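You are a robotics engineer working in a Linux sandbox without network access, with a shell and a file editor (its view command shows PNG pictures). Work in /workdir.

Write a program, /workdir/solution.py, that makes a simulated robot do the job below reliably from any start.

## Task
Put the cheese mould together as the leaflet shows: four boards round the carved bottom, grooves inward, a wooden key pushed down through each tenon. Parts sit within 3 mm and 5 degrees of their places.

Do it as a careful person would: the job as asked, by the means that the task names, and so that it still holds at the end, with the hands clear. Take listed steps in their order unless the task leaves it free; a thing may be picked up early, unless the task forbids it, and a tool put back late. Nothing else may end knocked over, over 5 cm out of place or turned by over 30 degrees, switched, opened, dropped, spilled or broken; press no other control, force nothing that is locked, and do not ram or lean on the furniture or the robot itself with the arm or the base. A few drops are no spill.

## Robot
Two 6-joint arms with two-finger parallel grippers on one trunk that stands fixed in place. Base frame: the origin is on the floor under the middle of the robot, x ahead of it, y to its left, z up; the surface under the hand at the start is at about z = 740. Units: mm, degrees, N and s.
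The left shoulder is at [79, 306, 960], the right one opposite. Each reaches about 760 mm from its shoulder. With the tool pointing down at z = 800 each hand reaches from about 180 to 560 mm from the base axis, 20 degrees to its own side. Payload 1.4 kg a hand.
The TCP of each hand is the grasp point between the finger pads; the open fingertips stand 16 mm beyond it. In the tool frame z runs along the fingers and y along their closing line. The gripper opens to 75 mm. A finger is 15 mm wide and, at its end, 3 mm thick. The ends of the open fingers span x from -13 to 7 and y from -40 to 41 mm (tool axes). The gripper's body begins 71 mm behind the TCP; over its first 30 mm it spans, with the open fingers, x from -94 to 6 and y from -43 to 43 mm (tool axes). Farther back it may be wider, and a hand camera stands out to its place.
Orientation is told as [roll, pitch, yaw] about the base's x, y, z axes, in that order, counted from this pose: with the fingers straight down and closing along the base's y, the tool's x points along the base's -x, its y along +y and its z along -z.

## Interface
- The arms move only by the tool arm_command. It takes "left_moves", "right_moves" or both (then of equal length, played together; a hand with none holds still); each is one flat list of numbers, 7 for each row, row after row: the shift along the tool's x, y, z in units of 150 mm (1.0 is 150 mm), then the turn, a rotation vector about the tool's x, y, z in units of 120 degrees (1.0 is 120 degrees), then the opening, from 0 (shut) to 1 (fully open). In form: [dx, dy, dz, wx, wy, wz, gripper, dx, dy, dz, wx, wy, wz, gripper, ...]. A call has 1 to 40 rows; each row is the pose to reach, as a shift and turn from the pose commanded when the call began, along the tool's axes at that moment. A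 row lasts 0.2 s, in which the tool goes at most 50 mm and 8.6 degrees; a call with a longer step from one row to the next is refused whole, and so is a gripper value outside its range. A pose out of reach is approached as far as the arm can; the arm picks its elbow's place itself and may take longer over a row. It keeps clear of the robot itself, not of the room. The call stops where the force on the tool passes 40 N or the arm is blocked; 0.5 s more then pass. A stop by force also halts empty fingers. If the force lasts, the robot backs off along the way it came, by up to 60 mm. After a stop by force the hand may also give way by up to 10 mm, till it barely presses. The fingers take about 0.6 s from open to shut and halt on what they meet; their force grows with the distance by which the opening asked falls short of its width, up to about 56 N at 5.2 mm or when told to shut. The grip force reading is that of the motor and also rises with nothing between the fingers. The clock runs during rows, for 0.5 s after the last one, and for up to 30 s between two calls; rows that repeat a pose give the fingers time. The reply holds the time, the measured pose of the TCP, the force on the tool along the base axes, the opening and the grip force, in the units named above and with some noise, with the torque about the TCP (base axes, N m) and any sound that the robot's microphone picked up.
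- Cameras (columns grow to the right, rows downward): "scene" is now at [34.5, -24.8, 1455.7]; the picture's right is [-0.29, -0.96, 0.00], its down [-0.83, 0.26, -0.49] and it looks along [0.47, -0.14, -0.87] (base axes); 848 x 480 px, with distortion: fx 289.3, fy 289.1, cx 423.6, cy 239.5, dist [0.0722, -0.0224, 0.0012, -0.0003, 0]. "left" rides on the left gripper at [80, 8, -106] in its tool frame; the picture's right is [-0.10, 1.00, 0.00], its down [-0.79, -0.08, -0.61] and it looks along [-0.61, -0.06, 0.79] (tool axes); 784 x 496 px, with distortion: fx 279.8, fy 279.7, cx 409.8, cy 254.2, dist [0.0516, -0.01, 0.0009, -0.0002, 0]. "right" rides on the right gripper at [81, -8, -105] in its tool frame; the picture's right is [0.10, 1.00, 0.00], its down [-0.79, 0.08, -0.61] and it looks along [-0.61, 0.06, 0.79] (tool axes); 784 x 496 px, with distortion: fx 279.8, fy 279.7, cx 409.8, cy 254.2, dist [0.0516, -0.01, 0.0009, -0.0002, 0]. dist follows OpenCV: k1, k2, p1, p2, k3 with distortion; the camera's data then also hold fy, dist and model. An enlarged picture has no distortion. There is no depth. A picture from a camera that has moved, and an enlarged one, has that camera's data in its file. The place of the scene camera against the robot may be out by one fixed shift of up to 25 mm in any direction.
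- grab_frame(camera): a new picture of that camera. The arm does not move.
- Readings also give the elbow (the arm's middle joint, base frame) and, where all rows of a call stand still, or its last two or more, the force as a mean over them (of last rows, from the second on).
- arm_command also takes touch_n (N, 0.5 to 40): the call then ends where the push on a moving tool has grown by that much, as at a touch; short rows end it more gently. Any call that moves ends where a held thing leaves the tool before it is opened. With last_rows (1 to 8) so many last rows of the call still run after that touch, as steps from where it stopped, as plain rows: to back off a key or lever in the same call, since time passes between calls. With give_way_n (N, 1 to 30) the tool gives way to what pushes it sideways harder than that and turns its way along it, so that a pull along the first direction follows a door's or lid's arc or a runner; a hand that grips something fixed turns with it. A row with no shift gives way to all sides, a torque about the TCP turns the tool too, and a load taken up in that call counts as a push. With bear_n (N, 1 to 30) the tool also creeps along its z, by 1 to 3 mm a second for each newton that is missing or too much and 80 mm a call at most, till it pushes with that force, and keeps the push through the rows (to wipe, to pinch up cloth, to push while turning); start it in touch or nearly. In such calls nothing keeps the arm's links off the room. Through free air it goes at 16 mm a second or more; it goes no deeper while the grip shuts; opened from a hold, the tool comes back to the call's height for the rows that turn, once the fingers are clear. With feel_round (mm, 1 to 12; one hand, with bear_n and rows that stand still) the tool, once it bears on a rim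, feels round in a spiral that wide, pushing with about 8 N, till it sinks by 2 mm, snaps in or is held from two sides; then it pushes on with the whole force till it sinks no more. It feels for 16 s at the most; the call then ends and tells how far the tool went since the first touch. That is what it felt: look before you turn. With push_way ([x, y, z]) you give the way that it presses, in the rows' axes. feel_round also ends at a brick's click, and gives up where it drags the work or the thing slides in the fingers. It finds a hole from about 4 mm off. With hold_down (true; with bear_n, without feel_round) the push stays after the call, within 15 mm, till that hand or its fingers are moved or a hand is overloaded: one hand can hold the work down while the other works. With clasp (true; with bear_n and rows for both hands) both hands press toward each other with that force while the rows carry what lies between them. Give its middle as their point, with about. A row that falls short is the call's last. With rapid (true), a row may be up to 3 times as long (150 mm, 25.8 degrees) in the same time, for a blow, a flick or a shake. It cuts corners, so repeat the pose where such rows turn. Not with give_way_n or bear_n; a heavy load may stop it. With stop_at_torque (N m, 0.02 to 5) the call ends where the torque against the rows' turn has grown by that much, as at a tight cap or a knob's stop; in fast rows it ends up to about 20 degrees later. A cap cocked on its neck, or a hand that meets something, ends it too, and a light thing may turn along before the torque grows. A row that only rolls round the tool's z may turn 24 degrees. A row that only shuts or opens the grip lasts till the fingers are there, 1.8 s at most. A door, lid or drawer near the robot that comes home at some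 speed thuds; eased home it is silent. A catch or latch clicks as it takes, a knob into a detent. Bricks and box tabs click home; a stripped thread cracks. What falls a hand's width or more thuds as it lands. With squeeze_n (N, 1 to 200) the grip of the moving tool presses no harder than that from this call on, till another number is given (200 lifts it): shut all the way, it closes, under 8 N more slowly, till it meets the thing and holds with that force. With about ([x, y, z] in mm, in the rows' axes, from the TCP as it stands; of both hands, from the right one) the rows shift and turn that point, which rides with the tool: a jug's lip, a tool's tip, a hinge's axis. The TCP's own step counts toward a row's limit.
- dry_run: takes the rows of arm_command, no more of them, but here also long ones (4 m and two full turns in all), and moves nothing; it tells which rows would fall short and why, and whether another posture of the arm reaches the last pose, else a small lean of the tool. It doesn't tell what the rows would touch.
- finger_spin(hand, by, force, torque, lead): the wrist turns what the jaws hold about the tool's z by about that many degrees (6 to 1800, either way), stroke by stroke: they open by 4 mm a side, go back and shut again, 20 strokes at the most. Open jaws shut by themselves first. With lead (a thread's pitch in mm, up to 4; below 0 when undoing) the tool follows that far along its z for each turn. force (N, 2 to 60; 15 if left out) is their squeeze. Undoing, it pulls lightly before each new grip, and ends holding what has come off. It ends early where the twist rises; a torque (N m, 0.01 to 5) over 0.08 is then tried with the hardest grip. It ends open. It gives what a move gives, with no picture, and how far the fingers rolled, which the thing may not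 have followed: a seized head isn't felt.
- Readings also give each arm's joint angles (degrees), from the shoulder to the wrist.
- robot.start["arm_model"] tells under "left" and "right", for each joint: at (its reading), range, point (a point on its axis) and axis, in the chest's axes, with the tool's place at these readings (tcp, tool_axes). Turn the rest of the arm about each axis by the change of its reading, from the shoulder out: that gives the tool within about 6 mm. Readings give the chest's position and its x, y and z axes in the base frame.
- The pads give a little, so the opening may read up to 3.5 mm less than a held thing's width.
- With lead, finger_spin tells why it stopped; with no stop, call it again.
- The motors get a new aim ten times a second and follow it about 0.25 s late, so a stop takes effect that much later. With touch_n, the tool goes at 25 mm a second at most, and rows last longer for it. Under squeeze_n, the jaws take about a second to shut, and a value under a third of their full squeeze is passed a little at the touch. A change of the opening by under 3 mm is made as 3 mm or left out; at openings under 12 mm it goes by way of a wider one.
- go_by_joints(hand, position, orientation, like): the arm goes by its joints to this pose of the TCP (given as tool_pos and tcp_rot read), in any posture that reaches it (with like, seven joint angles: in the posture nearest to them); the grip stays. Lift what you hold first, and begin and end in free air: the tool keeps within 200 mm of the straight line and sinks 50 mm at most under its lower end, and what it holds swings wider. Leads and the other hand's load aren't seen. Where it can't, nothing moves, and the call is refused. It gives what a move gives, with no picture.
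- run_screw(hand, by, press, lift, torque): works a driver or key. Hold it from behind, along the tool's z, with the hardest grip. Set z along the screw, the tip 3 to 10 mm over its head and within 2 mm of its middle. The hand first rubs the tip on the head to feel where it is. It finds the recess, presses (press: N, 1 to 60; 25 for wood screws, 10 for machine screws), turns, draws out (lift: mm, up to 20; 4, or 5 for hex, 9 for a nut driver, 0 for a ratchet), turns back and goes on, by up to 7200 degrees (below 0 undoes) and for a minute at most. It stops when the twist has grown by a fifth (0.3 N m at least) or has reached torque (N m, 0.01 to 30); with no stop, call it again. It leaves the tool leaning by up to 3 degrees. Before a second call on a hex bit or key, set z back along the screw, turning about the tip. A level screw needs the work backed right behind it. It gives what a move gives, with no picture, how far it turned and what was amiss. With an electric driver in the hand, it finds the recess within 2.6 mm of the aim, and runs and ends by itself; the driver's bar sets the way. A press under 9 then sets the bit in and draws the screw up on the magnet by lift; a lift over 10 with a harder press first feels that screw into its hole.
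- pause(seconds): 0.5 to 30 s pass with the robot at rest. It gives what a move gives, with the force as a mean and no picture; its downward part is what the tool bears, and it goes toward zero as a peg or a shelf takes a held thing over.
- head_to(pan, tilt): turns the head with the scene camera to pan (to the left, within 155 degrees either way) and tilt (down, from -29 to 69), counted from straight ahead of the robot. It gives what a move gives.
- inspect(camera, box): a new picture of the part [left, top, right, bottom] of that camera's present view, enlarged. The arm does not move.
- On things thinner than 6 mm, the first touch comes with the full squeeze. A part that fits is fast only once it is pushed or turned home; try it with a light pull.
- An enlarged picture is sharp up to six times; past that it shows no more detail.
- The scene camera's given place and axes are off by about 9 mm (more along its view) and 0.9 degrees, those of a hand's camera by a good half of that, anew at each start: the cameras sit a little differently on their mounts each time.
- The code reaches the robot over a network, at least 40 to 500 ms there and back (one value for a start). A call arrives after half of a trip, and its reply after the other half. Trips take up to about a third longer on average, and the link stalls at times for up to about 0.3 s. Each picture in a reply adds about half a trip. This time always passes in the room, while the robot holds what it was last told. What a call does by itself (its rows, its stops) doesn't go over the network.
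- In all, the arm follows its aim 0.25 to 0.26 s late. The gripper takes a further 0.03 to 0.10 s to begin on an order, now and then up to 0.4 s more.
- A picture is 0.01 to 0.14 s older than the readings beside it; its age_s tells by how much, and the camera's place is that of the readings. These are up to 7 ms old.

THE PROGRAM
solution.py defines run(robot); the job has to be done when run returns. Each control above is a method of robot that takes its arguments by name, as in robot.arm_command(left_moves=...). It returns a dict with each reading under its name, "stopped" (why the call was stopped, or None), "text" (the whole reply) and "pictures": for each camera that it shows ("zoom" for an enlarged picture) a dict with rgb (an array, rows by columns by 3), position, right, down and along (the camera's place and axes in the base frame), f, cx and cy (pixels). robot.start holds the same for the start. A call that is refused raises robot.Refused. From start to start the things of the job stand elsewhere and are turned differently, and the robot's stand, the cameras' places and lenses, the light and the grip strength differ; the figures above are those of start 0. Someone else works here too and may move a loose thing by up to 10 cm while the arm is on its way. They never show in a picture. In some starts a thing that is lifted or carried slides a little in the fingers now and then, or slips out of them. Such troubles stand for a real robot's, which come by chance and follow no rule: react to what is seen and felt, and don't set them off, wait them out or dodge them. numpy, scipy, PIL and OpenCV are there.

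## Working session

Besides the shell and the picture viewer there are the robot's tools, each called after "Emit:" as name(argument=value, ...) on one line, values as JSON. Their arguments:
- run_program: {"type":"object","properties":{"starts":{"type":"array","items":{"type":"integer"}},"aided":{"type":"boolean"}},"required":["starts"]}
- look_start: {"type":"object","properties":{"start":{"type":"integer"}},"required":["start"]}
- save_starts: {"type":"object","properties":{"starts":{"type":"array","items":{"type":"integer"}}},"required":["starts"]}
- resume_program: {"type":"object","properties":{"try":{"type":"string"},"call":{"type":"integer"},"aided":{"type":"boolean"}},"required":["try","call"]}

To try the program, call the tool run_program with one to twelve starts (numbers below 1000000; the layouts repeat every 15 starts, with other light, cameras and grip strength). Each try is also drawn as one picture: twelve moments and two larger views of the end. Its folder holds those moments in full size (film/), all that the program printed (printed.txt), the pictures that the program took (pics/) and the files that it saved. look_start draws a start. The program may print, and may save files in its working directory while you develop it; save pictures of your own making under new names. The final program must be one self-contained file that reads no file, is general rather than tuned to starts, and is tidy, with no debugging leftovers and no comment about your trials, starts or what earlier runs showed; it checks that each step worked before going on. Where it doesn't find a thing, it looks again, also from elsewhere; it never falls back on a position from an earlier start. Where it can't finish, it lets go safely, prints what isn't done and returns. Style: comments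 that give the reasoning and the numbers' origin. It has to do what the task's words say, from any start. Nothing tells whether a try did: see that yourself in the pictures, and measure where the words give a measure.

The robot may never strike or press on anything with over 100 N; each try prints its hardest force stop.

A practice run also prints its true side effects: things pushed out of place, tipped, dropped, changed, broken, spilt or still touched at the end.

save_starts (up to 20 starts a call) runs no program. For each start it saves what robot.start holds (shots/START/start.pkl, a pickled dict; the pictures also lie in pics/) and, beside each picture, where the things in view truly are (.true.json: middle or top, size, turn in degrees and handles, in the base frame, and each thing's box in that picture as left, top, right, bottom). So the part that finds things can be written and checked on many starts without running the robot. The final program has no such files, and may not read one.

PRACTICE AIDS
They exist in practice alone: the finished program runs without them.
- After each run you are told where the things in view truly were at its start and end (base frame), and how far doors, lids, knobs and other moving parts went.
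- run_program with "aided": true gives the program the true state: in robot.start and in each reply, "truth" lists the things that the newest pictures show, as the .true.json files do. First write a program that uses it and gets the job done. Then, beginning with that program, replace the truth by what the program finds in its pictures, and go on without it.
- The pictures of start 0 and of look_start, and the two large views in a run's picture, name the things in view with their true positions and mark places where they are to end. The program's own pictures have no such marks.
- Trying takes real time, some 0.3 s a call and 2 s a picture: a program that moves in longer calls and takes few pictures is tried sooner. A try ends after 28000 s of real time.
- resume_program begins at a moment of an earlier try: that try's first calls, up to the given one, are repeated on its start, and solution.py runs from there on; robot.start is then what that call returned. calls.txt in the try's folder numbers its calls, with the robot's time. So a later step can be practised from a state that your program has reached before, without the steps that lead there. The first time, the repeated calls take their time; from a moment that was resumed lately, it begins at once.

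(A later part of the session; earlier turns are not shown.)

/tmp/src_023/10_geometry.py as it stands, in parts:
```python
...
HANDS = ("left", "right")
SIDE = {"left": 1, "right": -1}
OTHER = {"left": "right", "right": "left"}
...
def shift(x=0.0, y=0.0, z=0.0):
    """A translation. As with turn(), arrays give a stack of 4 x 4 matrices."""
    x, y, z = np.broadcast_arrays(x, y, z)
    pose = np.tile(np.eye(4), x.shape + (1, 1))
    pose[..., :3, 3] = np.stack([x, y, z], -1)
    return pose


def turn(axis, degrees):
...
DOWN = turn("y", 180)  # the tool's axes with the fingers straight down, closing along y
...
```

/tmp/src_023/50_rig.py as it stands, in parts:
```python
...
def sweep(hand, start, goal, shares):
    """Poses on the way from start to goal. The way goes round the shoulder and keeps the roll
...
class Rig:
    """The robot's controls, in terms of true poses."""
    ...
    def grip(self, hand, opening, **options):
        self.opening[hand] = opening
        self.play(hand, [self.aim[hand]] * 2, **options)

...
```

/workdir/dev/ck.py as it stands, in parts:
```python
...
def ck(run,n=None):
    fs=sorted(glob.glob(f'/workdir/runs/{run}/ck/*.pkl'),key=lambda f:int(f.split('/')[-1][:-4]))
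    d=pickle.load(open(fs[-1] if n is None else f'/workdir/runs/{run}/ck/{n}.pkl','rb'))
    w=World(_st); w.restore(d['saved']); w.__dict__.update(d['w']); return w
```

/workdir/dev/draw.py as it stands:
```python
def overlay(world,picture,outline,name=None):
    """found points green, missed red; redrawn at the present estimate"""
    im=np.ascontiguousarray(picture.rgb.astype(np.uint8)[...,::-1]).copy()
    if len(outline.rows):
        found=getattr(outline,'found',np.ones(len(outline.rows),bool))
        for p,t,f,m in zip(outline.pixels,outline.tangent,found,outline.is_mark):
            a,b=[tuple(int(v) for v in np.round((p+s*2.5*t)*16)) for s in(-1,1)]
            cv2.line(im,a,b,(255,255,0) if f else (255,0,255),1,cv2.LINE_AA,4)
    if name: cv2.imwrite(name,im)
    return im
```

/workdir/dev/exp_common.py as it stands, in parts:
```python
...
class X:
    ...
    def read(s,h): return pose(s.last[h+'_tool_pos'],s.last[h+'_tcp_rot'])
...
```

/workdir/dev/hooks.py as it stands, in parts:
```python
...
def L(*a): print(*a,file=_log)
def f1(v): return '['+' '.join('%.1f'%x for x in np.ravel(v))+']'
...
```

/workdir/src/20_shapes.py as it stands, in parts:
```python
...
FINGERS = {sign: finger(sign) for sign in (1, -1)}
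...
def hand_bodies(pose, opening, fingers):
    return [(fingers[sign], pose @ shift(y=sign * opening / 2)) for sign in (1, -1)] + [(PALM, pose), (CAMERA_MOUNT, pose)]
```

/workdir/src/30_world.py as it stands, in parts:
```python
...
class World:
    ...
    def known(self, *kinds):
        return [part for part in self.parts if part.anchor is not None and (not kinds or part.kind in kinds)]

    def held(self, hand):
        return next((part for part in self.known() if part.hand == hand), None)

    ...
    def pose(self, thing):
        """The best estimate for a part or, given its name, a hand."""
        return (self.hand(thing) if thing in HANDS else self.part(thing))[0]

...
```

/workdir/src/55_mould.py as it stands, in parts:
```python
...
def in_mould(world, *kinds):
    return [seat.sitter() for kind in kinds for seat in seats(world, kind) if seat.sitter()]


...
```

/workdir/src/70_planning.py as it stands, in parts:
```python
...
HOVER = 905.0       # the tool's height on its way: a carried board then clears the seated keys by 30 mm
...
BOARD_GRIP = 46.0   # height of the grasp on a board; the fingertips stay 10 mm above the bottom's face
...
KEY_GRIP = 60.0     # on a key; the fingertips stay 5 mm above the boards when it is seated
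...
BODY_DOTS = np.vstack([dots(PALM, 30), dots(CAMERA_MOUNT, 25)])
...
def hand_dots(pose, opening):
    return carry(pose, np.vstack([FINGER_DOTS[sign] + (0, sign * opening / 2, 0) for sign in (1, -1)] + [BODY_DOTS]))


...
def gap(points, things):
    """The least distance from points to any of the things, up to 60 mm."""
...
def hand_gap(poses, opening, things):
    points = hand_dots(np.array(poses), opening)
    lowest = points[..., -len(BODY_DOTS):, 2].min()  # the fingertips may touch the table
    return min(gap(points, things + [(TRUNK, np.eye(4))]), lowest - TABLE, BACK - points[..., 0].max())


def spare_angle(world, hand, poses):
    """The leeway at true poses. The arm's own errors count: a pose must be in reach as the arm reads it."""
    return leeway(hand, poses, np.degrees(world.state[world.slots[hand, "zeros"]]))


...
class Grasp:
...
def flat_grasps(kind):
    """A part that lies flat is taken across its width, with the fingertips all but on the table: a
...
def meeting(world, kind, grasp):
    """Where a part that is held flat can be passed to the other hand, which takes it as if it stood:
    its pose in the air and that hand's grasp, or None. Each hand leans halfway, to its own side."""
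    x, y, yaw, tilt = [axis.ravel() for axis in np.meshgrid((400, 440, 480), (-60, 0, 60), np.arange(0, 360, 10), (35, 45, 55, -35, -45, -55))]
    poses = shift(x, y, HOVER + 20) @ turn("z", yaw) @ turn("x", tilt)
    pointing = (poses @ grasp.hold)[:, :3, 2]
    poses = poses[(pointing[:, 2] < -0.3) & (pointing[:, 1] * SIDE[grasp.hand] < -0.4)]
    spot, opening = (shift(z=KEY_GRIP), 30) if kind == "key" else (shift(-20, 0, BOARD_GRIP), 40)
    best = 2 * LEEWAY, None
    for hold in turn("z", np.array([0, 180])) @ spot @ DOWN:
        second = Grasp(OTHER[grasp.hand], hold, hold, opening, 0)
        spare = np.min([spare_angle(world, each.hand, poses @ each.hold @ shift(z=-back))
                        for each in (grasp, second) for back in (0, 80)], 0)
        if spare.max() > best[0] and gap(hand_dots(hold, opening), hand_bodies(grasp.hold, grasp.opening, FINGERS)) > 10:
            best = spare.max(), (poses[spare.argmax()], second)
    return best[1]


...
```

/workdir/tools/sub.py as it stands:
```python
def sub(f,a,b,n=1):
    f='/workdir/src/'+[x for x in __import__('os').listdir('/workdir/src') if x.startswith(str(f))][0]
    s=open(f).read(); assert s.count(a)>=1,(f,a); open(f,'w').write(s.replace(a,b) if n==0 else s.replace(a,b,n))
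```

```bash
cd /workdir; cat src/90_run.py; cat dev/hooks.py; cat dev/ck.py; cat dev/exp_swing.py; cat tools/build.py tools/dev.sh tools/steps.sh
```

```text
# ---------------------------------------------------------------- the job

def secure(rig):
    """After trouble: forgets what has left the fingers, lets go of what stands, and lifts the hands."""
    world = rig.world
    for hand in HANDS:
        if part := world.held(hand):
            rig.grip(hand, 0)
            holes = seats(world, "key") + holder_seats(world) if part.kind == "key" else []
            if not is_gripped(world, part):
                part.anchor = part.hand = None
            elif ((world.pose(part) @ inv(rest_of(part)))[2, 3] < TABLE + 4
                  or any(hole.has(part) and hole.offset(part)[2] < KEY_NECK - 6 for hole in holes)):
                release(rig, part)
        rise(rig, hand)


def survey(rig):
    """With the arms out of the way, checks what is believed and finds what is missing. What the
    scene camera cannot see, the hands look for from other sides."""
    world = rig.world
    free = [hand for hand in HANDS if not world.held(hand)]
    for hand in free:
        rest(rig, hand)
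    for part in world.known():
        if not part.hand and rig.look("scene", [part], margin=25):
            part.anchor = None
    views = [(hand, tool(x, y * SIDE[hand], 1000, heading * SIDE[hand]))
             for x, y, heading in ((400, 130, -50), (430, 400, 0), (480, 220, -100), (330, 50, -30)) for hand in free]
    for camera, view in [("scene", None)] + views:
        if len(world.known()) == len(world.parts):
            return
        if camera in HANDS:
            rest(rig, OTHER[camera])
            go_to(rig, camera, view, FULL_OPENING)
        picture = rig.take_picture(camera, box((230, BACK), both(650), (TABLE, TABLE + BOARD_TOP)), 0)
        if camera in HANDS and world.known():
            world_from(world, picture)
        find_missing(rig, picture)
    if missing := [part.kind for part in world.parts if part.anchor is None]:
        raise Trouble("not found: " + ", ".join(missing))


def calibrate(rig, hand):
    """Two wide views of the parts tell the arm's errors; the fingers' outline, its camera's place."""
    world = rig.world
    for pose, opening in ((tool(380, 200 * SIDE[hand], 960), FULL_OPENING), (tool(380, 60 * SIDE[hand], 930, -60 * SIDE[hand]), 30)):
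        rest(rig, OTHER[hand])
        go_to(rig, hand, pose, opening)
        world_from(world, rig.take_picture(hand, carry(pose, box(both(300), both(300), (100,)))))
        absorb(world, rig.take_picture(hand, carry(world.pose(hand), box((-30, 8), both(opening / 2 + 18), (-40, 15)))), [], fingers=True)
    world_from(world, rig.take_picture(hand, carry(pose, box(both(300), both(300), (100,)))))
    rig.calibrated.add(hand)


def find_groove(rig, board):
    """The scene camera sees neither face of a board that points at it; a hand looks from the side."""
    world, pose = rig.world, rig.world.pose(board)
    views = [(hand, shift(*pose[:2, 3]) @ turn("z", yaw_of(pose) + bearing) @ tool(-distance, 0, 930))
             for distance in (70, 130, 190) for bearing in (90, -90, 60, -60, 120, -120, 40, -40, 140, -140) for hand in HANDS]
    for hand, view in views:
        if board.star >= 1:
            return
        if reaches(world, hand, view) and hand_gap([view], FULL_OPENING, []) > 20:
            go_over(rig, hand, view, FULL_OPENING)
            rig.see(hand, [board])
    raise Trouble("a board's groove could not be made out")


def place_bottom(rig):
    """Step 1: clears the site and the way to it of boards, and slides the bottom there."""
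    world = rig.world
    site, way = choose_site(world)
    taken = [keep_clear(site)] + [(SHAPES["bottom"], pose) for pose in way[::2]]
    for board in world.known("tenon", "mortise"):
        if gap(carry(world.pose(board), PART_DOTS[board.kind]), taken) < 12:
            wanted = [seating_grasps(world, board.kind, seat) for seat in board_places(site, board.kind)]
            park(rig, board, taken, wanted)
    for _ in range(9):
        here = mould_frame(world)
        distance, angle = apart(here, site)
        if distance > (40 if angle > 4 else 15):
            ahead = np.argmin([apart(here, pose)[0] for pose in way])
            drag(rig, drag_way(here, way[min(ahead + 2, len(way) - 1)][:2, 3]) + way[ahead + 3:])
        elif angle > 4:
            spin(rig, site)
        else:
            return
    raise Trouble("the bottom would not slide to its place")


def place_all(rig, kind):
    """Steps 2 to 4. A board that no seating grasp reaches, or whose groove would face the wrong
    way, is first stood somewhere else."""
    world = rig.world
    for _ in range(10):
        if not (errand := next_errand(world, kind)):
            return
        part, seat, grasp = errand
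        if grasp:
            take(rig, part, grasp)
            if not seat.has(part):
                lift(rig, part)
            SEATING[kind](rig, part, seat)
        elif kind != "key" and not seat.has(part):
            park(rig, part, [keep_clear(mould_frame(world))], [seating_grasps(world, kind, seat.pose())])
        else:
            raise Trouble(f"no hand can take a {kind} to its seat")
    raise Trouble(f"a {kind} would not stay in its seat")


def unload(rig, part):
    """Finds a place for what a hand holds: for a key, a hole in the mould if that is ready, or in a holder."""
    world = rig.world
    if part.kind == "key" and not is_flat(part):
        ready = all(seat.is_done() for seat in seats(world, "mortise"))
        for seat in seats(world, "key") * ready + holder_seats(world):
            tools = seat.pose() @ turn("z", np.array([0, 180])) @ inv(part.anchor)
            if not seat.sitter() and reaches(world, part.hand, tools).any():
                return seat_key(rig, part, seat)
    park(rig, part, [keep_clear(mould_frame(world))], [])


def stand_up(rig, part):
    """No one hand can set a fallen part upright without its body meeting the table, so the part is
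    passed from hand to hand. If it lies the wrong way for that, it is first laid elsewhere."""
    world = rig.world
    grasps = [grasp for grasp in flat_grasps(part.kind) if meeting(world, part.kind, grasp)]
    for _ in range(3):
        for grasp in workable(world, part, world.pose(part), grasps):
            take(rig, part, grasp)
            lift(rig, part)
            hand_over(rig, part, *meeting(world, part.kind, grasp))
            return unload(rig, part)
        park(rig, part, [keep_clear(mould_frame(world))], [grasps])
    raise Trouble(f"a fallen {part.kind} could not be stood up")


def work(rig):
    """The leaflet's steps, from wherever things stand."""
    world = rig.world
    for part in filter(None, map(world.held, HANDS)):
        unload(rig, part)
    for hand in HANDS:
        if hand not in rig.calibrated:
            calibrate(rig, hand)
    for part in filter(is_flat, world.known("tenon", "mortise", "key")):
        stand_up(rig, part)
    for board in world.known("tenon", "mortise"):
        if board not in in_mould(world, board.kind):
            find_groove(rig, board)
    if not in_mould(world, "tenon"):
        place_bottom(rig)
    if not in_mould(world, "mortise"):  # these lock the tenon boards
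        place_all(rig, "tenon")
    place_all(rig, "mortise")
    place_all(rig, "key")


def give_up(rig):
    """Puts down what is still in a hand, on a free spot or else straight below, and clears the hands."""
    world = rig.world
    for hand in HANDS:
        with contextlib.suppress(Trouble):
            secure(rig)
            if world.held(hand):
                park(rig, world.held(hand), [], [])
        if part := world.held(hand):
            with contextlib.suppress(Trouble):
                rig.push(hand, (0, 0, TABLE - carry(world.pose(part), part.shape.corners)[:, 2].min()), 6)
            withdraw(rig, hand, wide_open(part))
            part.anchor = part.hand = None
        with contextlib.suppress(Trouble):
            rest(rig, hand)


def run(robot):
    rig = Rig(robot)
    rig.note(robot.head_to(pan=0, tilt=60))
    rig.world.head = camera_pose(robot.grab_frame(camera="scene")["pictures"]["scene"])
    for rounds_left in range(14, -1, -1):
        try:
            secure(rig)
            survey(rig)
            if not undone(rig.world):
                print("The mould is together.")
                return
            if rounds_left:
                work(rig)
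        except Trouble as trouble:
            print(f"Looking again: {trouble}.")
    give_up(rig)
    print("Not in place:", ", ".join(undone(rig.world)))
# ---- development hooks (never in the final program)
import time as _time, os as _os, traceback as _tb
_S={'n':0,'rig':None}; _log=open('log.txt','w',buffering=1)
def L(*a): print(*a,file=_log)
def f1(v): return '['+' '.join('%.1f'%x for x in np.ravel(v))+']'
def tw(T): t=to_twist(T); return f1(t[:3])+f1(np.degrees(t[3:]))
def trace_step(name,s,T,*more): L('  >>',name,s,tw(T),*more)
_absorb=absorb
def absorb(world,picture,*a,**k):
    o=_absorb(world,picture,*a,**k); _S['last']=(picture,o)
    _os.makedirs('ov',exist_ok=True); cv2.imwrite('ov/%03d.jpg'%_S['n'],overlay(world,picture,o),[1,92])
    sh=[(p,agreement(world,o,p)) for p in world.known()] if len(o.rows) else []
    L('  pic',_S['n'],picture.camera,' '.join('%s%d:%.2f'%(p.kind[0],world.parts.index(p),s) for p,s in sh if s is not None))
    return o
_tp=Rig.take_picture
def _take(self,*a,**k): _S['n']+=1; _S['rig']=self; return _tp(self,*a,**k)
Rig.take_picture=_take
_play=Rig.play
def _p(self,hand,poses,**k):
    try: _play(self,hand,poses,**k)
    finally: L('  mv',hand,len(poses),'t%.0f'%self.reply['t'],f1(self.world.pose(hand)[:3,3]),'lag',f1(self.world.read[hand][:3,3]-self.aim[hand][:3,3]),'F',f1(self.reply[hand+'_force']),'w',self.reply[hand+'_width'],self.reply.get('sound','') or '',self.reply['stopped'] or '')
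Rig.play=_p
def _wrap(name):
    f=globals()[name]
    def g(rig,*a,**k):
        L(name.upper(),*[('%s%d@%s'%(x.kind,rig.world.parts.index(x),f1(rig.world.pose(x)[:3,3])) if isinstance(x,Part) else '%s c%.1f o%.0f'%(x.hand,x.cost,x.opening) if isinstance(x,Grasp) else f1(x.pose()[:3,3]) if isinstance(x,Seat) else x) for x in a if not isinstance(x,(list,np.ndarray))])
        try: return f(rig,*a,**k)
        except Trouble as t:
            if not hasattr(t,'seen'): t.seen=1; L('TROUBLE',t,'in',name); print('in',name,'pic',_S['n'],end=': ')
            raise
    globals()[name]=g
for _n in 'secure survey unload calibrate find_groove take lift set_down release park drag spin seat_tenon_board seat_mortise_board seat_key give_up stand_up hand_over'.split():
    if _n in globals(): _wrap(_n)
SEATING={k:globals()[v.__name__] for k,v in SEATING.items()}
_run=run
def run(robot):
    t=_time.time()
    try: _run(robot)
    except Trouble: pass
    print('real %.0f s, %d pictures'%(_time.time()-t,_S['n']))
import pickle as _pk
_look=Rig.look
def _lk(self,camera,parts,*a,**k):
    w=self.world; tp=self.take_picture; keep={}
    def grab(*a,**k):
        p=tp(*a,**k)
        keep['d']=dict(saved=[w.state.copy(),w.cov.copy(),[(q.anchor,q.hand,q.star) for q in w.parts]],read=dict(w.read),width=dict(w.width),mount=w.mount,head=w.head,tt=dict(w.table_tint),
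                       pic=dict(camera=p.camera,given=p.given,rgb=p.rgb.astype(np.uint8),size=p.size,focal=p.focal,centre=p.centre))
        return p
    self.take_picture=grab
    try: r=_look(self,camera,parts,*a,**k)
    finally: del self.take_picture
    if r or _S.get('keep'):
        _os.makedirs('dump',exist_ok=True); _pk.dump(keep['d'],open('dump/%03d.pkl'%_S['n'],'wb'))
    return r
Rig.look=_lk
_S['keep']=True
# checkpoints: ck/CALL.pkl at every pick; dev/resume.txt (run call) loads one
class _Count:
    def __init__(s,r): s.__dict__['r']=r
    def __getattr__(s,k):
        v=getattr(s.r,k)
        if k in('start','Refused'): return v
        def g(**kw):
            _S['calls']=_S.get('calls',0)+1
            return v(**kw)
        return g
def _ck(rig):
    w=rig.world; _os.makedirs('ck',exist_ok=True)
    d=dict(saved=w.save(),w={k:getattr(w,k) for k in('read','width','mount','head','table_tint')},r={k:v for k,v in rig.__dict__.items() if k not in('world','robot','reply')})
    _pk.dump(d,open('ck/%d.pkl'%_S['calls'],'wb')); L('CHECKPOINT',_S['calls'])
_pick=take
def take(rig,*a,**k): _ck(rig); return _pick(rig,*a,**k)
_sec=secure
def secure(rig): _ck(rig); return _sec(rig)
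_init=Rig.__init__
def _ri(self,robot):
    if robot.start['t']>0:
        run,call=open('/workdir/dev/resume.txt').read().split()
        d=_pk.load(open(f'/workdir/runs/{run}/ck/{call}.pkl','rb')); _S['calls']=int(call)
        self.world=World(_pk.load(open('/workdir/shots/0/start.pkl','rb'))); self.world.restore(d['saved']); self.world.__dict__.update(d['w']); self.__dict__.update(d['r'])
        self.robot=robot; self.reply=robot.start
    else: _init(self,robot)
Rig.__init__=_ri
_run2=run
def run(robot): _run2(_Count(robot))
exec(open('/workdir/dev/replay.py').read().split("if __name__")[0])
def ck(run,n=None):
    fs=sorted(glob.glob(f'/workdir/runs/{run}/ck/*.pkl'),key=lambda f:int(f.split('/')[-1][:-4]))
    d=pickle.load(open(fs[-1] if n is None else f'/workdir/runs/{run}/ck/{n}.pkl','rb'))
    w=World(_st); w.restore(d['saved']); w.__dict__.update(d['w']); return w
def run(robot):
    rig=Rig(robot); w=rig.world; part=w.parts[4]
    grasp,place=None,None
    errand=next_errand(w,'mortise')
    grasp,place=parking(w,part,[keep_clear(mould_frame(w))],[seating_grasps(w,'mortise',errand[1].pose())])
    hand=grasp.hand
    rest(rig,OTHER[hand])
    goal=overhead(w,hand,grasp.approach(w.pose(part))[1])
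    def watch(n):
        for k in range(n):
            p=rig.take_picture(hand,carry(w.pose(part),part.shape.corners),50)
            s=w.save(); e=w.pose(hand); w.cov[w.slots[hand,'play'],w.slots[hand,'play']]+=np.diag(spread(20,0.2)**2)
            o=_absorb(w,p,[part]); print('  read',f1(w.read[hand][:3,3]),'seen-est',f1(w.pose(hand)[:3,3]-e[:3,3]),'%.2f'%(agreement(w,o,part) or 0)); w.restore(s)
    go_to(rig,hand,goal,grasp.opening); print('arrived',rig.reply['t'],f1(w.read[hand][:3,3]),f1(rig.aim[hand][:3,3]))
    watch(7)
    for dz in(-70,70,-70,-10,10,-10):
        rig.push(hand,(0,0,dz)); print('push',dz,rig.reply['t'],f1(w.read[hand][:3,3]),f1(rig.aim[hand][:3,3])); watch(3)
"""build.py [extra dev files...]: concatenates src/*.py (+ extras) into solution.py"""
import glob,sys
extra=sys.argv[1:]
s=''.join(open(f).read() for f in sorted(glob.glob('/workdir/src/*.py')))
for f in extra: s+='\n\n'+open(f).read()
open('/workdir/solution.py','w').write(s)
compile(s,'solution.py','exec'); print(len(s.splitlines()),'lines')
#!/bin/sh
cd /workdir; python3 tools/build.py dev/draw.py dev/hooks.py "$@"
#!/bin/sh
# steps.sh RUN: the main steps of each start
for d in /workdir/runs/$1*; do echo "== $(basename $d)"; grep -E "^(TAKE|DRAG|SPIN|SEAT|TROUBLE|UNLOAD|SET_DOWN|STAND)" $d/log.txt | sed -E 's/@\[[^]]*\]//; s/ \[.*//; s/_(TENON|MORTISE)_BOARD|_KEY//; s/(SEAT|SET_DOWN) .*/\1/; s/TAKE //; s/ o[0-9]+$//; s/(t)enon|(m)ortise|(k)ey/\1\2\3/; s/left/L/; s/right/R/' | cut -c1-70 | tr '\n' ';'; echo; done
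```

```bash
cd /workdir; cat dev/replay.py | head -40; sh tools/dev.sh; cat > dev/t_meet.py <<'E'
exec(open('/workdir/dev/ck.py').read())
import time
w=ck('023_start73',None)
for kind in('tenon','mortise','key'):
    t=time.time(); gs=flat_grasps(kind); ok=[(g,meeting(w,kind,g)) for g in gs]
    print(kind,len(gs),sum(m is not None for g,m in ok),'%.1fs'%(time.time()-t))
    for g,m in ok:
        if m and g.cost==0:
            p,s=m
            print('  ',g.hand,'cost',g.cost,'hold at',g.hold[:3,3].round(0),'| pose',p[:3,3].round(0),'giver dir',(p@g.hold)[:3,2].round(2),'x',(p@g.hold)[:3,0].round(2),'taker dir',(p@s.hold)[:3,2].round(2),'x',(p@s.hold)[:3,0].round(2),'gap %.0f'%gap(hand_dots(s.hold,s.opening),hand_bodies(g.hold,g.opening,FINGERS)))
E
python3 dev/t_meet.py
```

```text
exec(open('/workdir/dev/lib.py').read()); exec(open('/workdir/dev/draw.py').read())
import pickle,sys,glob
np.set_printoptions(precision=2,suppress=True,linewidth=200)
_st=pickle.load(open(sorted(glob.glob('/workdir/shots/*/start.pkl'))[0],'rb'))
def load(run,n):
    d=pickle.load(open(f'/workdir/runs/{run}/dump/{int(n):03d}.pkl','rb'))
    w=World(_st); w.restore(d['saved']); w.read,w.width,w.mount,w.head,w.table_tint=d['read'],d['width'],d['mount'],d['head'],d['tt']
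    p=Picture.__new__(Picture); p.__dict__.update(d['pic']); p.rgb=p.rgb.astype(np.float32)
    return w,p
if __name__=='__main__':
    ims=[]
    for n in sys.argv[2:]:
        w,p=load(sys.argv[1],n); before={q:w.pose(q) for q in w.known()}
        o=Outline(w,p,w.known(),False); o.found[:]=True; ims.append(overlay(w,p,o))
        o=absorb(w,p); ims.append(overlay(w,p,o))
        print(n,[(q.kind[0]+str(w.parts.index(q)),round(agreement(w,o,q),2),np.round(apart(before[q],w.pose(q)),1).tolist()) for q in w.known() if agreement(w,o,q) is not None])
    cv2.imwrite('/workdir/pics/s.png',np.vstack([np.hstack([cv2.resize(i,(784,496)) for i in ims[k:k+2]]) for k in range(0,len(ims),2)]))
2146 lines
tenon 40 0 0.1s
mortise 40 0 0.1sTraceback (most recent call last):
  File "/workdir/dev/t_meet.py", line 5, in <module>
    t=time.time(); gs=flat_grasps(kind); ok=[(g,meeting(w,kind,g)) for g in gs]
                                                ~~~~~~~^^^^^^^^^^
  File "/workdir/src/70_planning.py", line 147, in meeting
    if spare.max() > best[0] and gap(hand_dots(hold, opening), hand_bodies(grasp.hold, grasp.opening, FINGERS)) > 10:
       ~~~~~~~~~^^
    return umr_maximum(a, axis, None, out, keepdims, initial, where)
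ValueError: zero-size array to reduction operation maximum which has no identity
```

```bash
cd /workdir; cat > dev/t_meet.py <<'E'
exec(open('/workdir/dev/ck.py').read())
import time
w=ck('023_start73',None)
def diag(world,kind,grasp):
    x, y, yaw, tilt = [axis.ravel() for axis in np.meshgrid((360,400, 440, 480), (-60, 0, 60), np.arange(0, 360, 10), (35, 45, 55, -35, -45, -55))]
    poses = shift(x, y, HOVER + 20) @ turn("z", yaw) @ turn("x", tilt)
    pointing = (poses @ grasp.hold)[:, :3, 2]
    keep=(pointing[:, 2] < -0.3) & (pointing[:, 1] * SIDE[grasp.hand] < -0.4)
    poses = poses[keep]
    spot, opening = (shift(z=KEY_GRIP), 30) if kind == "key" else (shift(-20, 0, BOARD_GRIP), 40)
    out=[]
    for hold in turn("z", np.array([0, 180])) @ spot @ DOWN:
        second = Grasp(OTHER[grasp.hand], hold, hold, opening, 0)
        sp = np.array([spare_angle(world, each.hand, poses @ each.hold @ shift(z=-back)) for each in (grasp, second) for back in (0, 80)])
        spare=sp.min(0)
        n=spare.argmax() if len(spare) else None
        out.append((len(poses), None if n is None else (sp[:,n].round(0).tolist(), int(x[keep][n]),int(y[keep][n]),int(yaw[keep][n]),int(tilt[keep][n])), round(gap(hand_dots(hold, opening), hand_bodies(grasp.hold, grasp.opening, FINGERS)))))
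    return out
for kind in('tenon','key'):
    for g in flat_grasps(kind):
        if g.hand=='left' and g.cost in (0,2): print(kind,g.cost,g.hold[:3,3].round(0),g.hold[:3,2].round(1),g.hold[:3,0].round(1),diag(w,kind,g))
E
python3 dev/t_meet.py
```

```text
tenon 0.0 [46.  8. 32.] [ 0. -1. -0.] [-1. -0. -0.] [(396, ([48.0, 31.0, 49.0, 31.0], 360, 0, 0, 45), 0), (396, ([25.0, -1.0, 3.0, -1.0], 360, 0, 340, 35), 8)]
tenon 2.0 [39. 10. 32.] [ 0.4 -0.9 -0. ] [-0.9 -0.4 -0. ] [(432, ([55.0, 50.0, 59.0, 50.0], 360, 60, 350, 45), 0), (432, ([45.0, 29.0, 28.0, 27.0], 360, 0, 320, 55), 0)]
tenon 0.0 [-46.   8.  32.] [-0. -1. -0.] [ 1. -0.  0.] [(396, ([11.0, 7.0, 27.0, 7.0], 360, -60, 10, 35), 8), (396, ([-21.0, -21.0, 43.0, 46.0], 360, 60, 310, 45), 0)]
tenon 2.0 [-39.  10.  32.] [-0.4 -0.9 -0. ] [ 0.9 -0.4  0. ] [(432, ([8.0, -3.0, 17.0, -4.0], 360, -60, 20, 35), 0), (432, ([-30.0, -30.0, 10.0, 7.0], 360, 60, 340, 35), 0)]
tenon 0.0 [-46.  -8.  32.] [-0.  1. -0.] [ 1.  0. -0.] [(396, ([25.0, -1.0, 3.0, -1.0], 360, 0, 160, -35), 8), (396, ([48.0, 31.0, 49.0, 31.0], 360, 0, 180, -45), 0)]
tenon 2.0 [-39. -10.  32.] [-0.4  0.9 -0. ] [ 0.9  0.4 -0. ] [(432, ([45.0, 29.0, 28.0, 27.0], 360, 0, 140, -55), 0), (432, ([55.0, 50.0, 59.0, 50.0], 360, 60, 170, -45), 0)]
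tenon 0.0 [46. -8. 32.] [ 0.  1. -0.] [-1.  0.  0.] [(396, ([-21.0, -21.0, 43.0, 46.0], 360, 60, 130, -45), 0), (396, ([11.0, 7.0, 27.0, 7.0], 360, -60, 190, -35), 8)]
tenon 2.0 [ 39. -10.  32.] [ 0.4  0.9 -0. ] [-0.9  0.4  0. ] [(432, ([-30.0, -30.0, 10.0, 7.0], 360, 60, 160, -35), 0), (432, ([8.0, -3.0, 17.0, -4.0], 360, -60, 200, -35), 0)]
key 0.0 [ 0. 12. 16.] [ 0. -1.  0.] [-0. -0. -1.] [(396, ([49.0, 31.0, 50.0, 33.0], 360, 60, 0, 45), 0), (396, ([27.0, 7.0, 15.0, 10.0], 360, 60, 340, 55), 0)]
key 2.0 [-0. 13.  9.] [ 0.  -0.9  0.4] [-0.  -0.4 -0.9] [(312, ([38.0, 33.0, 38.0, 33.0], 360, -60, 350, 55), 9), (312, ([29.0, 1.0, 12.0, 2.0], 360, -60, 330, 55), 9)]
key 0.0 [ 0. 12. 15.] [ 0. -1. -0.] [-0. -0.  1.] [(396, ([22.0, 22.0, 45.0, 30.0], 360, 60, 350, 35), 23), (396, ([29.0, 10.0, 15.0, 10.0], 360, 60, 340, 55), 23)]
key 2.0 [-0. 13. 21.] [ 0.  -0.9 -0.4] [-0.  -0.4  0.9] [(84, ([16.0, 16.0, 45.0, 30.0], 360, 60, 350, 35), 3), (84, ([27.0, 7.0, 12.0, 10.0], 360, 60, 340, 35), 3)]
key 0.0 [  0. -12.  16.] [-0.  1.  0.] [ 0.  0. -1.] [(396, ([27.0, 7.0, 15.0, 10.0], 360, 60, 160, -55), 0), (396, ([49.0, 31.0, 50.0, 33.0], 360, 60, 180, -45), 0)]
key 2.0 [  0. -13.   9.] [-0.   0.9  0.4] [ 0.   0.4 -0.9] [(312, ([29.0, 1.0, 12.0, 2.0], 360, -60, 150, -55), 9), (312, ([38.0, 33.0, 38.0, 33.0], 360, -60, 170, -55), 9)]
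key 0.0 [  0. -12.  15.] [-0.  1. -0.] [0. 0. 1.] [(396, ([29.0, 10.0, 15.0, 10.0], 360, 60, 160, -55), 23), (396, ([22.0, 22.0, 45.0, 30.0], 360, 60, 170, -35), 23)]
key 2.0 [  0. -13.  21.] [-0.   0.9 -0.4] [0.  0.4 0.9] [(84, ([27.0, 7.0, 12.0, 10.0], 360, 60, 160, -35), 3), (84, ([16.0, 16.0, 45.0, 30.0], 360, 60, 170, -35), 3)]
```

```bash
cd /workdir; python3 - <<'E'
exec(open('/workdir/tools/sub.py').read())
sub(70,'np.meshgrid((400, 440, 480), (-60, 0, 60), np.arange(0, 360, 10)','np.meshgrid((380, 420), (-60, 0, 60), np.arange(0, 360, 10)')
sub(70,'(shift(-20, 0, BOARD_GRIP), 40)','(shift(-46, 0, BOARD_GRIP), 40)')
sub(70,'if spare.max() > best[0] and','if spare.max(initial=0) > best[0] and')
E
sh tools/dev.sh; cat > dev/t_meet.py <<'E'
exec(open('/workdir/dev/ck.py').read())
import time
w=ck('023_start73',None)
for kind in('tenon','key'):
    t=time.time(); gs=flat_grasps(kind); ok=[(g,meeting(w,kind,g)) for g in gs]
    print(kind,len(gs),sum(m is not None for g,m in ok),'%.1fs'%(time.time()-t))
    for g,m in ok:
        if m:
            p,s=m
            print('  ',g.hand,'cost',g.cost,'hold at',g.hold[:3,3].round(0),'| pose',p[:3,3].round(0),'giver dir',(p@g.hold)[:3,2].round(2),'x',(p@g.hold)[:3,0].round(2),'taker dir',(p@s.hold)[:3,2].round(2),'x',(p@s.hold)[:3,0].round(2),'gap %.0f'%gap(hand_dots(s.hold,s.opening),hand_bodies(g.hold,g.opening,FINGERS)), 'room %.0f %.0f'%(hand_gap([p@g.hold],30,[]),hand_gap([p@s.hold],30,[])))
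E
python3 dev/t_meet.py
```

```text
2146 lines
tenon 40 0 0.1s
key 40 16 0.1s
   left cost 3.0 hold at [-0. 13.  5.] | pose [380.  60. 925.] giver dir [ 0.16 -0.93 -0.33] x [-0.06  0.32 -0.95] taker dir [-0.14  0.81 -0.57] x [-0.98 -0.17 -0.  ] gap 10 room 60 60
   left cost 0.0 hold at [ 0. 12. 15.] | pose [380.  60. 925.] giver dir [-0.14 -0.81 -0.57] x [-0.1  -0.56  0.82] taker dir [ 0.1   0.56 -0.82] x [-0.98  0.17 -0.  ] gap 23 room 60 60
   left cost 1.0 hold at [-0. 13. 18.] | pose [380.  60. 925.] giver dir [-0.12 -0.67 -0.73] x [-0.13 -0.72  0.68] taker dir [ 0.1   0.56 -0.82] x [-0.98  0.17 -0.  ] gap 18 room 60 60
   left cost 1.0 hold at [ 0. 10. 12.] | pose [380.  60. 925.] giver dir [-0.15 -0.83 -0.54] x [-0.09 -0.54  0.84] taker dir [ 0.12  0.7  -0.71] x [-0.98  0.17 -0.  ] gap 26 room 60 60
   left cost 3.0 hold at [  0. -13.   5.] | pose [380.  60. 925.] giver dir [ 0.16 -0.93 -0.33] x [-0.06  0.32 -0.95] taker dir [-0.14  0.81 -0.57] x [-0.98 -0.17  0.  ] gap 10 room 60 60
   left cost 0.0 hold at [  0. -12.  15.] | pose [380.  60. 925.] giver dir [-0.14 -0.81 -0.57] x [-0.1  -0.56  0.82] taker dir [ 0.1   0.56 -0.82] x [-0.98  0.17 -0.  ] gap 23 room 60 60
   left cost 1.0 hold at [  0. -13.  18.] | pose [380.  60. 925.] giver dir [-0.12 -0.67 -0.73] x [-0.13 -0.72  0.68] taker dir [ 0.1   0.56 -0.82] x [-0.98  0.17 -0.  ] gap 18 room 60 60
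   left cost 1.0 hold at [  0. -10.  12.] | pose [380.  60. 925.] giver dir [-0.15 -0.83 -0.54] x [-0.09 -0.54  0.84] taker dir [ 0.12  0.7  -0.71] x [-0.98  0.17 -0.  ] gap 26 room 60 60
   right cost 3.0 hold at [-0. 13.  5.] | pose [380. -60. 925.] giver dir [ 0.16  0.93 -0.33] x [-0.06 -0.32 -0.95] taker dir [-0.14 -0.81 -0.57] x [-0.98  0.17 -0.  ] gap 10 room 60 60
   right cost 0.0 hold at [ 0. 12. 15.] | pose [380. -60. 925.] giver dir [-0.14  0.81 -0.57] x [-0.1   0.56  0.82] taker dir [ 0.1  -0.56 -0.82] x [-0.98 -0.17 -0.  ] gap 23 room 60 60
   right cost 1.0 hold at [-0. 13. 18.] | pose [380. -60. 925.] giver dir [-0.12  0.67 -0.73] x [-0.13  0.72  0.68] taker dir [ 0.1  -0.56 -0.82] x [-0.98 -0.17 -0.  ] gap 18 room 60 60
   right cost 1.0 hold at [ 0. 10. 12.] | pose [380. -60. 925.] giver dir [-0.15  0.83 -0.54] x [-0.09  0.54  0.84] taker dir [ 0.12 -0.7  -0.71] x [-0.98 -0.17 -0.  ] gap 26 room 60 60
   right cost 3.0 hold at [  0. -13.   5.] | pose [380. -60. 925.] giver dir [ 0.16  0.93 -0.33] x [-0.06 -0.32 -0.95] taker dir [-0.14 -0.81 -0.57] x [-0.98  0.17 -0.  ] gap 10 room 60 60
   right cost 0.0 hold at [  0. -12.  15.] | pose [380. -60. 925.] giver dir [-0.14  0.81 -0.57] x [-0.1   0.56  0.82] taker dir [ 0.1  -0.56 -0.82] x [-0.98 -0.17 -0.  ] gap 23 room 60 60
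   right cost 1.0 hold at [  0. -13.  18.] | pose [380. -60. 925.] giver dir [-0.12  0.67 -0.73] x [-0.13  0.72  0.68] taker dir [ 0.1  -0.56 -0.82] x [-0.98 -0.17 -0.  ] gap 18 room 60 60
   right cost 1.0 hold at [  0. -10.  12.] | pose [380. -60. 925.] giver dir [-0.15  0.83 -0.54] x [-0.09  0.54  0.84] taker dir [ 0.12 -0.7  -0.71] x [-0.98 -0.17 -0.  ] gap 26 room 60 60
```

```bash
cd /workdir; cat > dev/t_meet2.py <<'E'
exec(open('/workdir/dev/ck.py').read())
g=[g for g in flat_grasps('tenon') if g.cost==0][0]
for a in (-46,-40,-30):
  hold=shift(a,0,BOARD_GRIP)@DOWN
  pts=hand_dots(hold,40)
  print(a,[round(gap(pts,[b])) for b in hand_bodies(g.hold,g.opening,FINGERS)],[round(gap(pts[:-len(BODY_DOTS)],[b])) for b in hand_bodies(g.hold,g.opening,FINGERS)])
print(FINGERS[1].boxes)
E
python3 dev/t_meet2.py
```

```text
-46 [60, 9, 27, 60] [60, 16, 33, 60]
-40 [60, 8, 27, 60] [60, 12, 31, 60]
-30 [60, 5, 27, 60] [60, 5, 29, 60]
[[[-26.5  -0.5 -13. ]
  [  8.    7.6  14.8]]

 [[-72.    0.  -64. ]
  [  9.   28.  -13. ]]]
```

```bash
cd /workdir; python3 - <<'E'
exec(open('/workdir/tools/sub.py').read())
sub(70,'(shift(-46, 0, BOARD_GRIP), 40)','(shift(-44, 0, BOARD_GRIP), 40)')
sub(70,'hand_bodies(grasp.hold, grasp.opening, FINGERS)) > 10:','hand_bodies(grasp.hold, grasp.opening, FINGERS)) > 8:')
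E
sh tools/dev.sh; python3 dev/t_meet.py | grep -v right; grep -n "CHECKPOINT\|^TAKE\|^SEAT\|^DRAG" runs/023_start74/log.txt | head -40
```

```text
2146 lines
tenon 40 8 0.1s
   left cost 0.0 hold at [46.  8. 32.] | pose [380.   0. 925.] giver dir [ 0.   -0.71 -0.71] x [-1. -0. -0.] taker dir [ 0.    0.71 -0.71] x [-1.  0. -0.] gap 9 room 60 60
   left cost 1.0 hold at [48.  6. 32.] | pose [380.   0. 925.] giver dir [-0.08 -0.72 -0.69] x [-0.99 -0.03  0.15] taker dir [-0.12  0.7  -0.71] x [-0.98 -0.17 -0.  ] gap 9 room 60 60
   left cost 0.0 hold at [-46.  -8.  32.] | pose [380.   0. 925.] giver dir [ 0.   -0.71 -0.71] x [-1. -0. -0.] taker dir [ 0.    0.71 -0.71] x [-1.  0. -0.] gap 9 room 60 60
   left cost 1.0 hold at [-48.  -6.  32.] | pose [380.   0. 925.] giver dir [-0.08 -0.72 -0.69] x [-0.99 -0.03  0.15] taker dir [-0.12  0.7  -0.71] x [-0.98 -0.17 -0.  ] gap 9 room 60 60
key 40 20 0.1s
   left cost 2.0 hold at [-0. 13.  9.] | pose [380. -60. 925.] giver dir [-0.15 -0.84 -0.52] x [ 0.09  0.51 -0.86] taker dir [ 0.14  0.81 -0.57] x [-0.98  0.17 -0.  ] gap 9 room 60 60
   left cost 3.0 hold at [-0. 13.  5.] | pose [380.  60. 925.] giver dir [ 0.16 -0.93 -0.33] x [-0.06  0.32 -0.95] taker dir [-0.14  0.81 -0.57] x [-0.98 -0.17 -0.  ] gap 10 room 60 60
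   left cost 0.0 hold at [ 0. 12. 15.] | pose [380.  60. 925.] giver dir [-0.14 -0.81 -0.57] x [-0.1  -0.56  0.82] taker dir [ 0.1   0.56 -0.82] x [-0.98  0.17 -0.  ] gap 23 room 60 60
   left cost 1.0 hold at [-0. 13. 18.] | pose [380.  60. 925.] giver dir [-0.12 -0.67 -0.73] x [-0.13 -0.72  0.68] taker dir [ 0.1   0.56 -0.82] x [-0.98  0.17 -0.  ] gap 18 room 60 60
   left cost 1.0 hold at [ 0. 10. 12.] | pose [380.  60. 925.] giver dir [-0.15 -0.83 -0.54] x [-0.09 -0.54  0.84] taker dir [ 0.12  0.7  -0.71] x [-0.98  0.17 -0.  ] gap 26 room 60 60
   left cost 2.0 hold at [  0. -13.   9.] | pose [380. -60. 925.] giver dir [-0.15 -0.84 -0.52] x [ 0.09  0.51 -0.86] taker dir [ 0.14  0.81 -0.57] x [-0.98  0.17  0.  ] gap 9 room 60 60
   left cost 3.0 hold at [  0. -13.   5.] | pose [380.  60. 925.] giver dir [ 0.16 -0.93 -0.33] x [-0.06  0.32 -0.95] taker dir [-0.14  0.81 -0.57] x [-0.98 -0.17  0.  ] gap 10 room 60 60
   left cost 0.0 hold at [  0. -12.  15.] | pose [380.  60. 925.] giver dir [-0.14 -0.81 -0.57] x [-0.1  -0.56  0.82] taker dir [ 0.1   0.56 -0.82] x [-0.98  0.17 -0.  ] gap 23 room 60 60
   left cost 1.0 hold at [  0. -13.  18.] | pose [380.  60. 925.] giver dir [-0.12 -0.67 -0.73] x [-0.13 -0.72  0.68] taker dir [ 0.1   0.56 -0.82] x [-0.98  0.17 -0.  ] gap 18 room 60 60
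   left cost 1.0 hold at [  0. -10.  12.] | pose [380.  60. 925.] giver dir [-0.15 -0.83 -0.54] x [-0.09 -0.54  0.84] taker dir [ 0.12  0.7  -0.71] x [-0.98  0.17 -0.  ] gap 26 room 60 60
1:CHECKPOINT 2
40:CHECKPOINT 33
41:TAKE tenon1@[442.9 -37.8 740.0] right c0.2 o38
70:CHECKPOINT 58
71:TAKE tenon2@[320.4 110.4 740.0] left c0.2 o38
101:CHECKPOINT 84
102:TAKE mortise3@[564.5 -128.5 740.0] right c1.9 o38
135:DRAG
158:CHECKPOINT 136
183:DRAG
199:DRAG
214:CHECKPOINT 183
215:TAKE tenon2@[320.0 299.5 740.0] left c0.2 o38
229:SEAT_TENON_BOARD tenon2@[317.1 300.8 780.7] [290.1 -2.0 740.0]
254:CHECKPOINT 215
255:TAKE tenon1@[375.5 -299.4 740.0] right c1.2 o38
271:SEAT_TENON_BOARD tenon1@[371.3 -298.8 780.3] [426.7 4.7 740.0]
297:CHECKPOINT 251
298:TAKE mortise3@[260.5 -299.4 740.0] right c0.9 o38
312:SEAT_MORTISE_BOARD mortise3@[255.7 -300.4 781.9] [362.9 -65.9 740.0]
379:CHECKPOINT 317
380:TAKE mortise4@[398.9 481.8 740.0] left c0.0 o38
409:CHECKPOINT 344
410:TAKE mortise4@[379.9 481.1 740.0] left c0.9 o38
427:SEAT_MORTISE_BOARD mortise4@[376.3 478.1 777.3] [355.7 69.6 740.0]
489:CHECKPOINT 410
490:TAKE key7@[465.2 390.5 741.9] left c0.0 o30
505:SEAT_KEY key7@[463.7 390.3 779.2] [421.8 85.4 762.9]
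536:CHECKPOINT 447
537:TAKE key8@[525.4 389.4 741.7] left c0.0 o30
551:SEAT_KEY key8@[523.1 387.4 779.1] [287.5 78.8 762.9]
582:CHECKPOINT 482
583:TAKE key9@[455.3 -201.4 741.9] right c0.0 o30
601:SEAT_KEY key9@[454.5 -200.0 785.2] [429.7 -76.4 762.9]
632:CHECKPOINT 523
633:TAKE key10@[515.3 -202.4 741.7] right c0.0 o30
648:SEAT_KEY key10@[512.0 -203.5 777.0] [295.5 -82.9 762.9]
679:CHECKPOINT 559
```

```bash
cd /workdir; cat > dev/exp_drop.py <<'E'
# dev only: lets a carried part fall once, to exercise the recovery
_D={'kind':open('/workdir/dev/drop.txt').read().split()[0],'share':float(open('/workdir/dev/drop.txt').read().split()[1]),'tilt':float(open('/workdir/dev/drop.txt').read().split()[2]),'done':False}
_travel=Rig.travel
def _tv(self,hand,goal,opening=None):
    p=self.world.held(hand)
    if p and p.kind==_D['kind'] and not _D['done']:
        _D['done']=True
        mid=sweep(hand,self.world.pose(hand),goal,np.array([_D['share']]))[0]@turn('x',_D['tilt'])
        _travel(self,hand,mid); L('DROP at',f1(self.world.pose(p)[:3,3]))
        try: self.grip(hand,45)
        finally: self.grip(hand,0)
    _travel(self,hand,goal,opening)
Rig.travel=_tv
_ri0=Rig.__init__
def _ri2(self,robot):
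    _ri0(self,robot)
    if self.world.known('bottom'):
        for b in in_mould(self.world,'mortise'): b.snug=True
Rig.__init__=_ri2
_wk=work
def work(rig):
    if _D['done'] and not any(map(is_flat,rig.world.known('tenon','mortise','key'))) and not any(map(rig.world.held,HANDS)): print('nothing flat'); raise SystemExit
    _wk(rig)
_su=stand_up
def stand_up(rig,part):
    _su(rig,part); print('stood up'); raise SystemExit
_run3=run
def run(robot):
    try: _run3(robot)
    except SystemExit: pass
E
echo "tenon 0.2 25" > dev/drop.txt; echo "023_start74 183" > dev/resume.txt; sh tools/dev.sh dev/exp_drop.py
```

```text
2178 lines
```

Emit:
resume_program(try="023_start74", call=183)

```text
start 74: the program ran to its end; ended at 331 s after 92 calls; force stops 0; side effects: none; picture: runs/024_start74/film.png
truly, at the start (base frame, mm): carved mould bottom middle [604.0, 188.0, 751.0], turned 21.0 degrees; tenon board middle [312.0, 114.0, 772.0], turned -13.0 degrees; mortise board middle [383.0, 484.0, 772.0], turned 11.0 degrees; tenon board middle [434.0, -35.0, 772.0], turned 160.0 degrees; mortise board middle [559.0, -123.0, 772.0], turned 4.0 degrees; wooden key middle [452.0, 395.0, 773.0], turned -90.0 degrees; wooden key middle [512.0, 395.0, 773.0], turned -90.0 degrees; wooden key middle [452.0, -195.0, 773.0], turned -90.0 degrees; wooden key middle [512.0, -195.0, 773.0], turned -90.0 degrees
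truly, at the end (base frame, mm): carved mould bottom middle [351.0, 4.0, 751.0], turned 4.0 degrees; tenon board middle [560.0, -261.0, 772.0], turned -149.0 degrees; mortise board middle [383.0, 484.0, 772.0], turned 11.0 degrees; tenon board middle [375.0, -294.0, 772.0], turned -90.0 degrees; mortise board middle [259.0, -297.0, 772.0], turned 106.0 degrees; wooden key middle [452.0, 395.0, 773.0], turned -90.0 degrees; wooden key middle [512.0, 395.0, 773.0], turned -90.0 degrees; wooden key middle [452.0, -195.0, 773.0], turned -90.0 degrees; wooden key middle [512.0, -195.0, 773.0], turned -90.0 degrees; curd bowl middle [825.0, -330.0, 781.0], turned -90.0 degrees; leaflet middle [808.0, 66.0, 873.0], turned -93.0 degrees
in seat_tenon_board pic 16: Looking again: the tenon is not in the fingers.
stood up
```

View /workdir/runs/024_start74/film.png

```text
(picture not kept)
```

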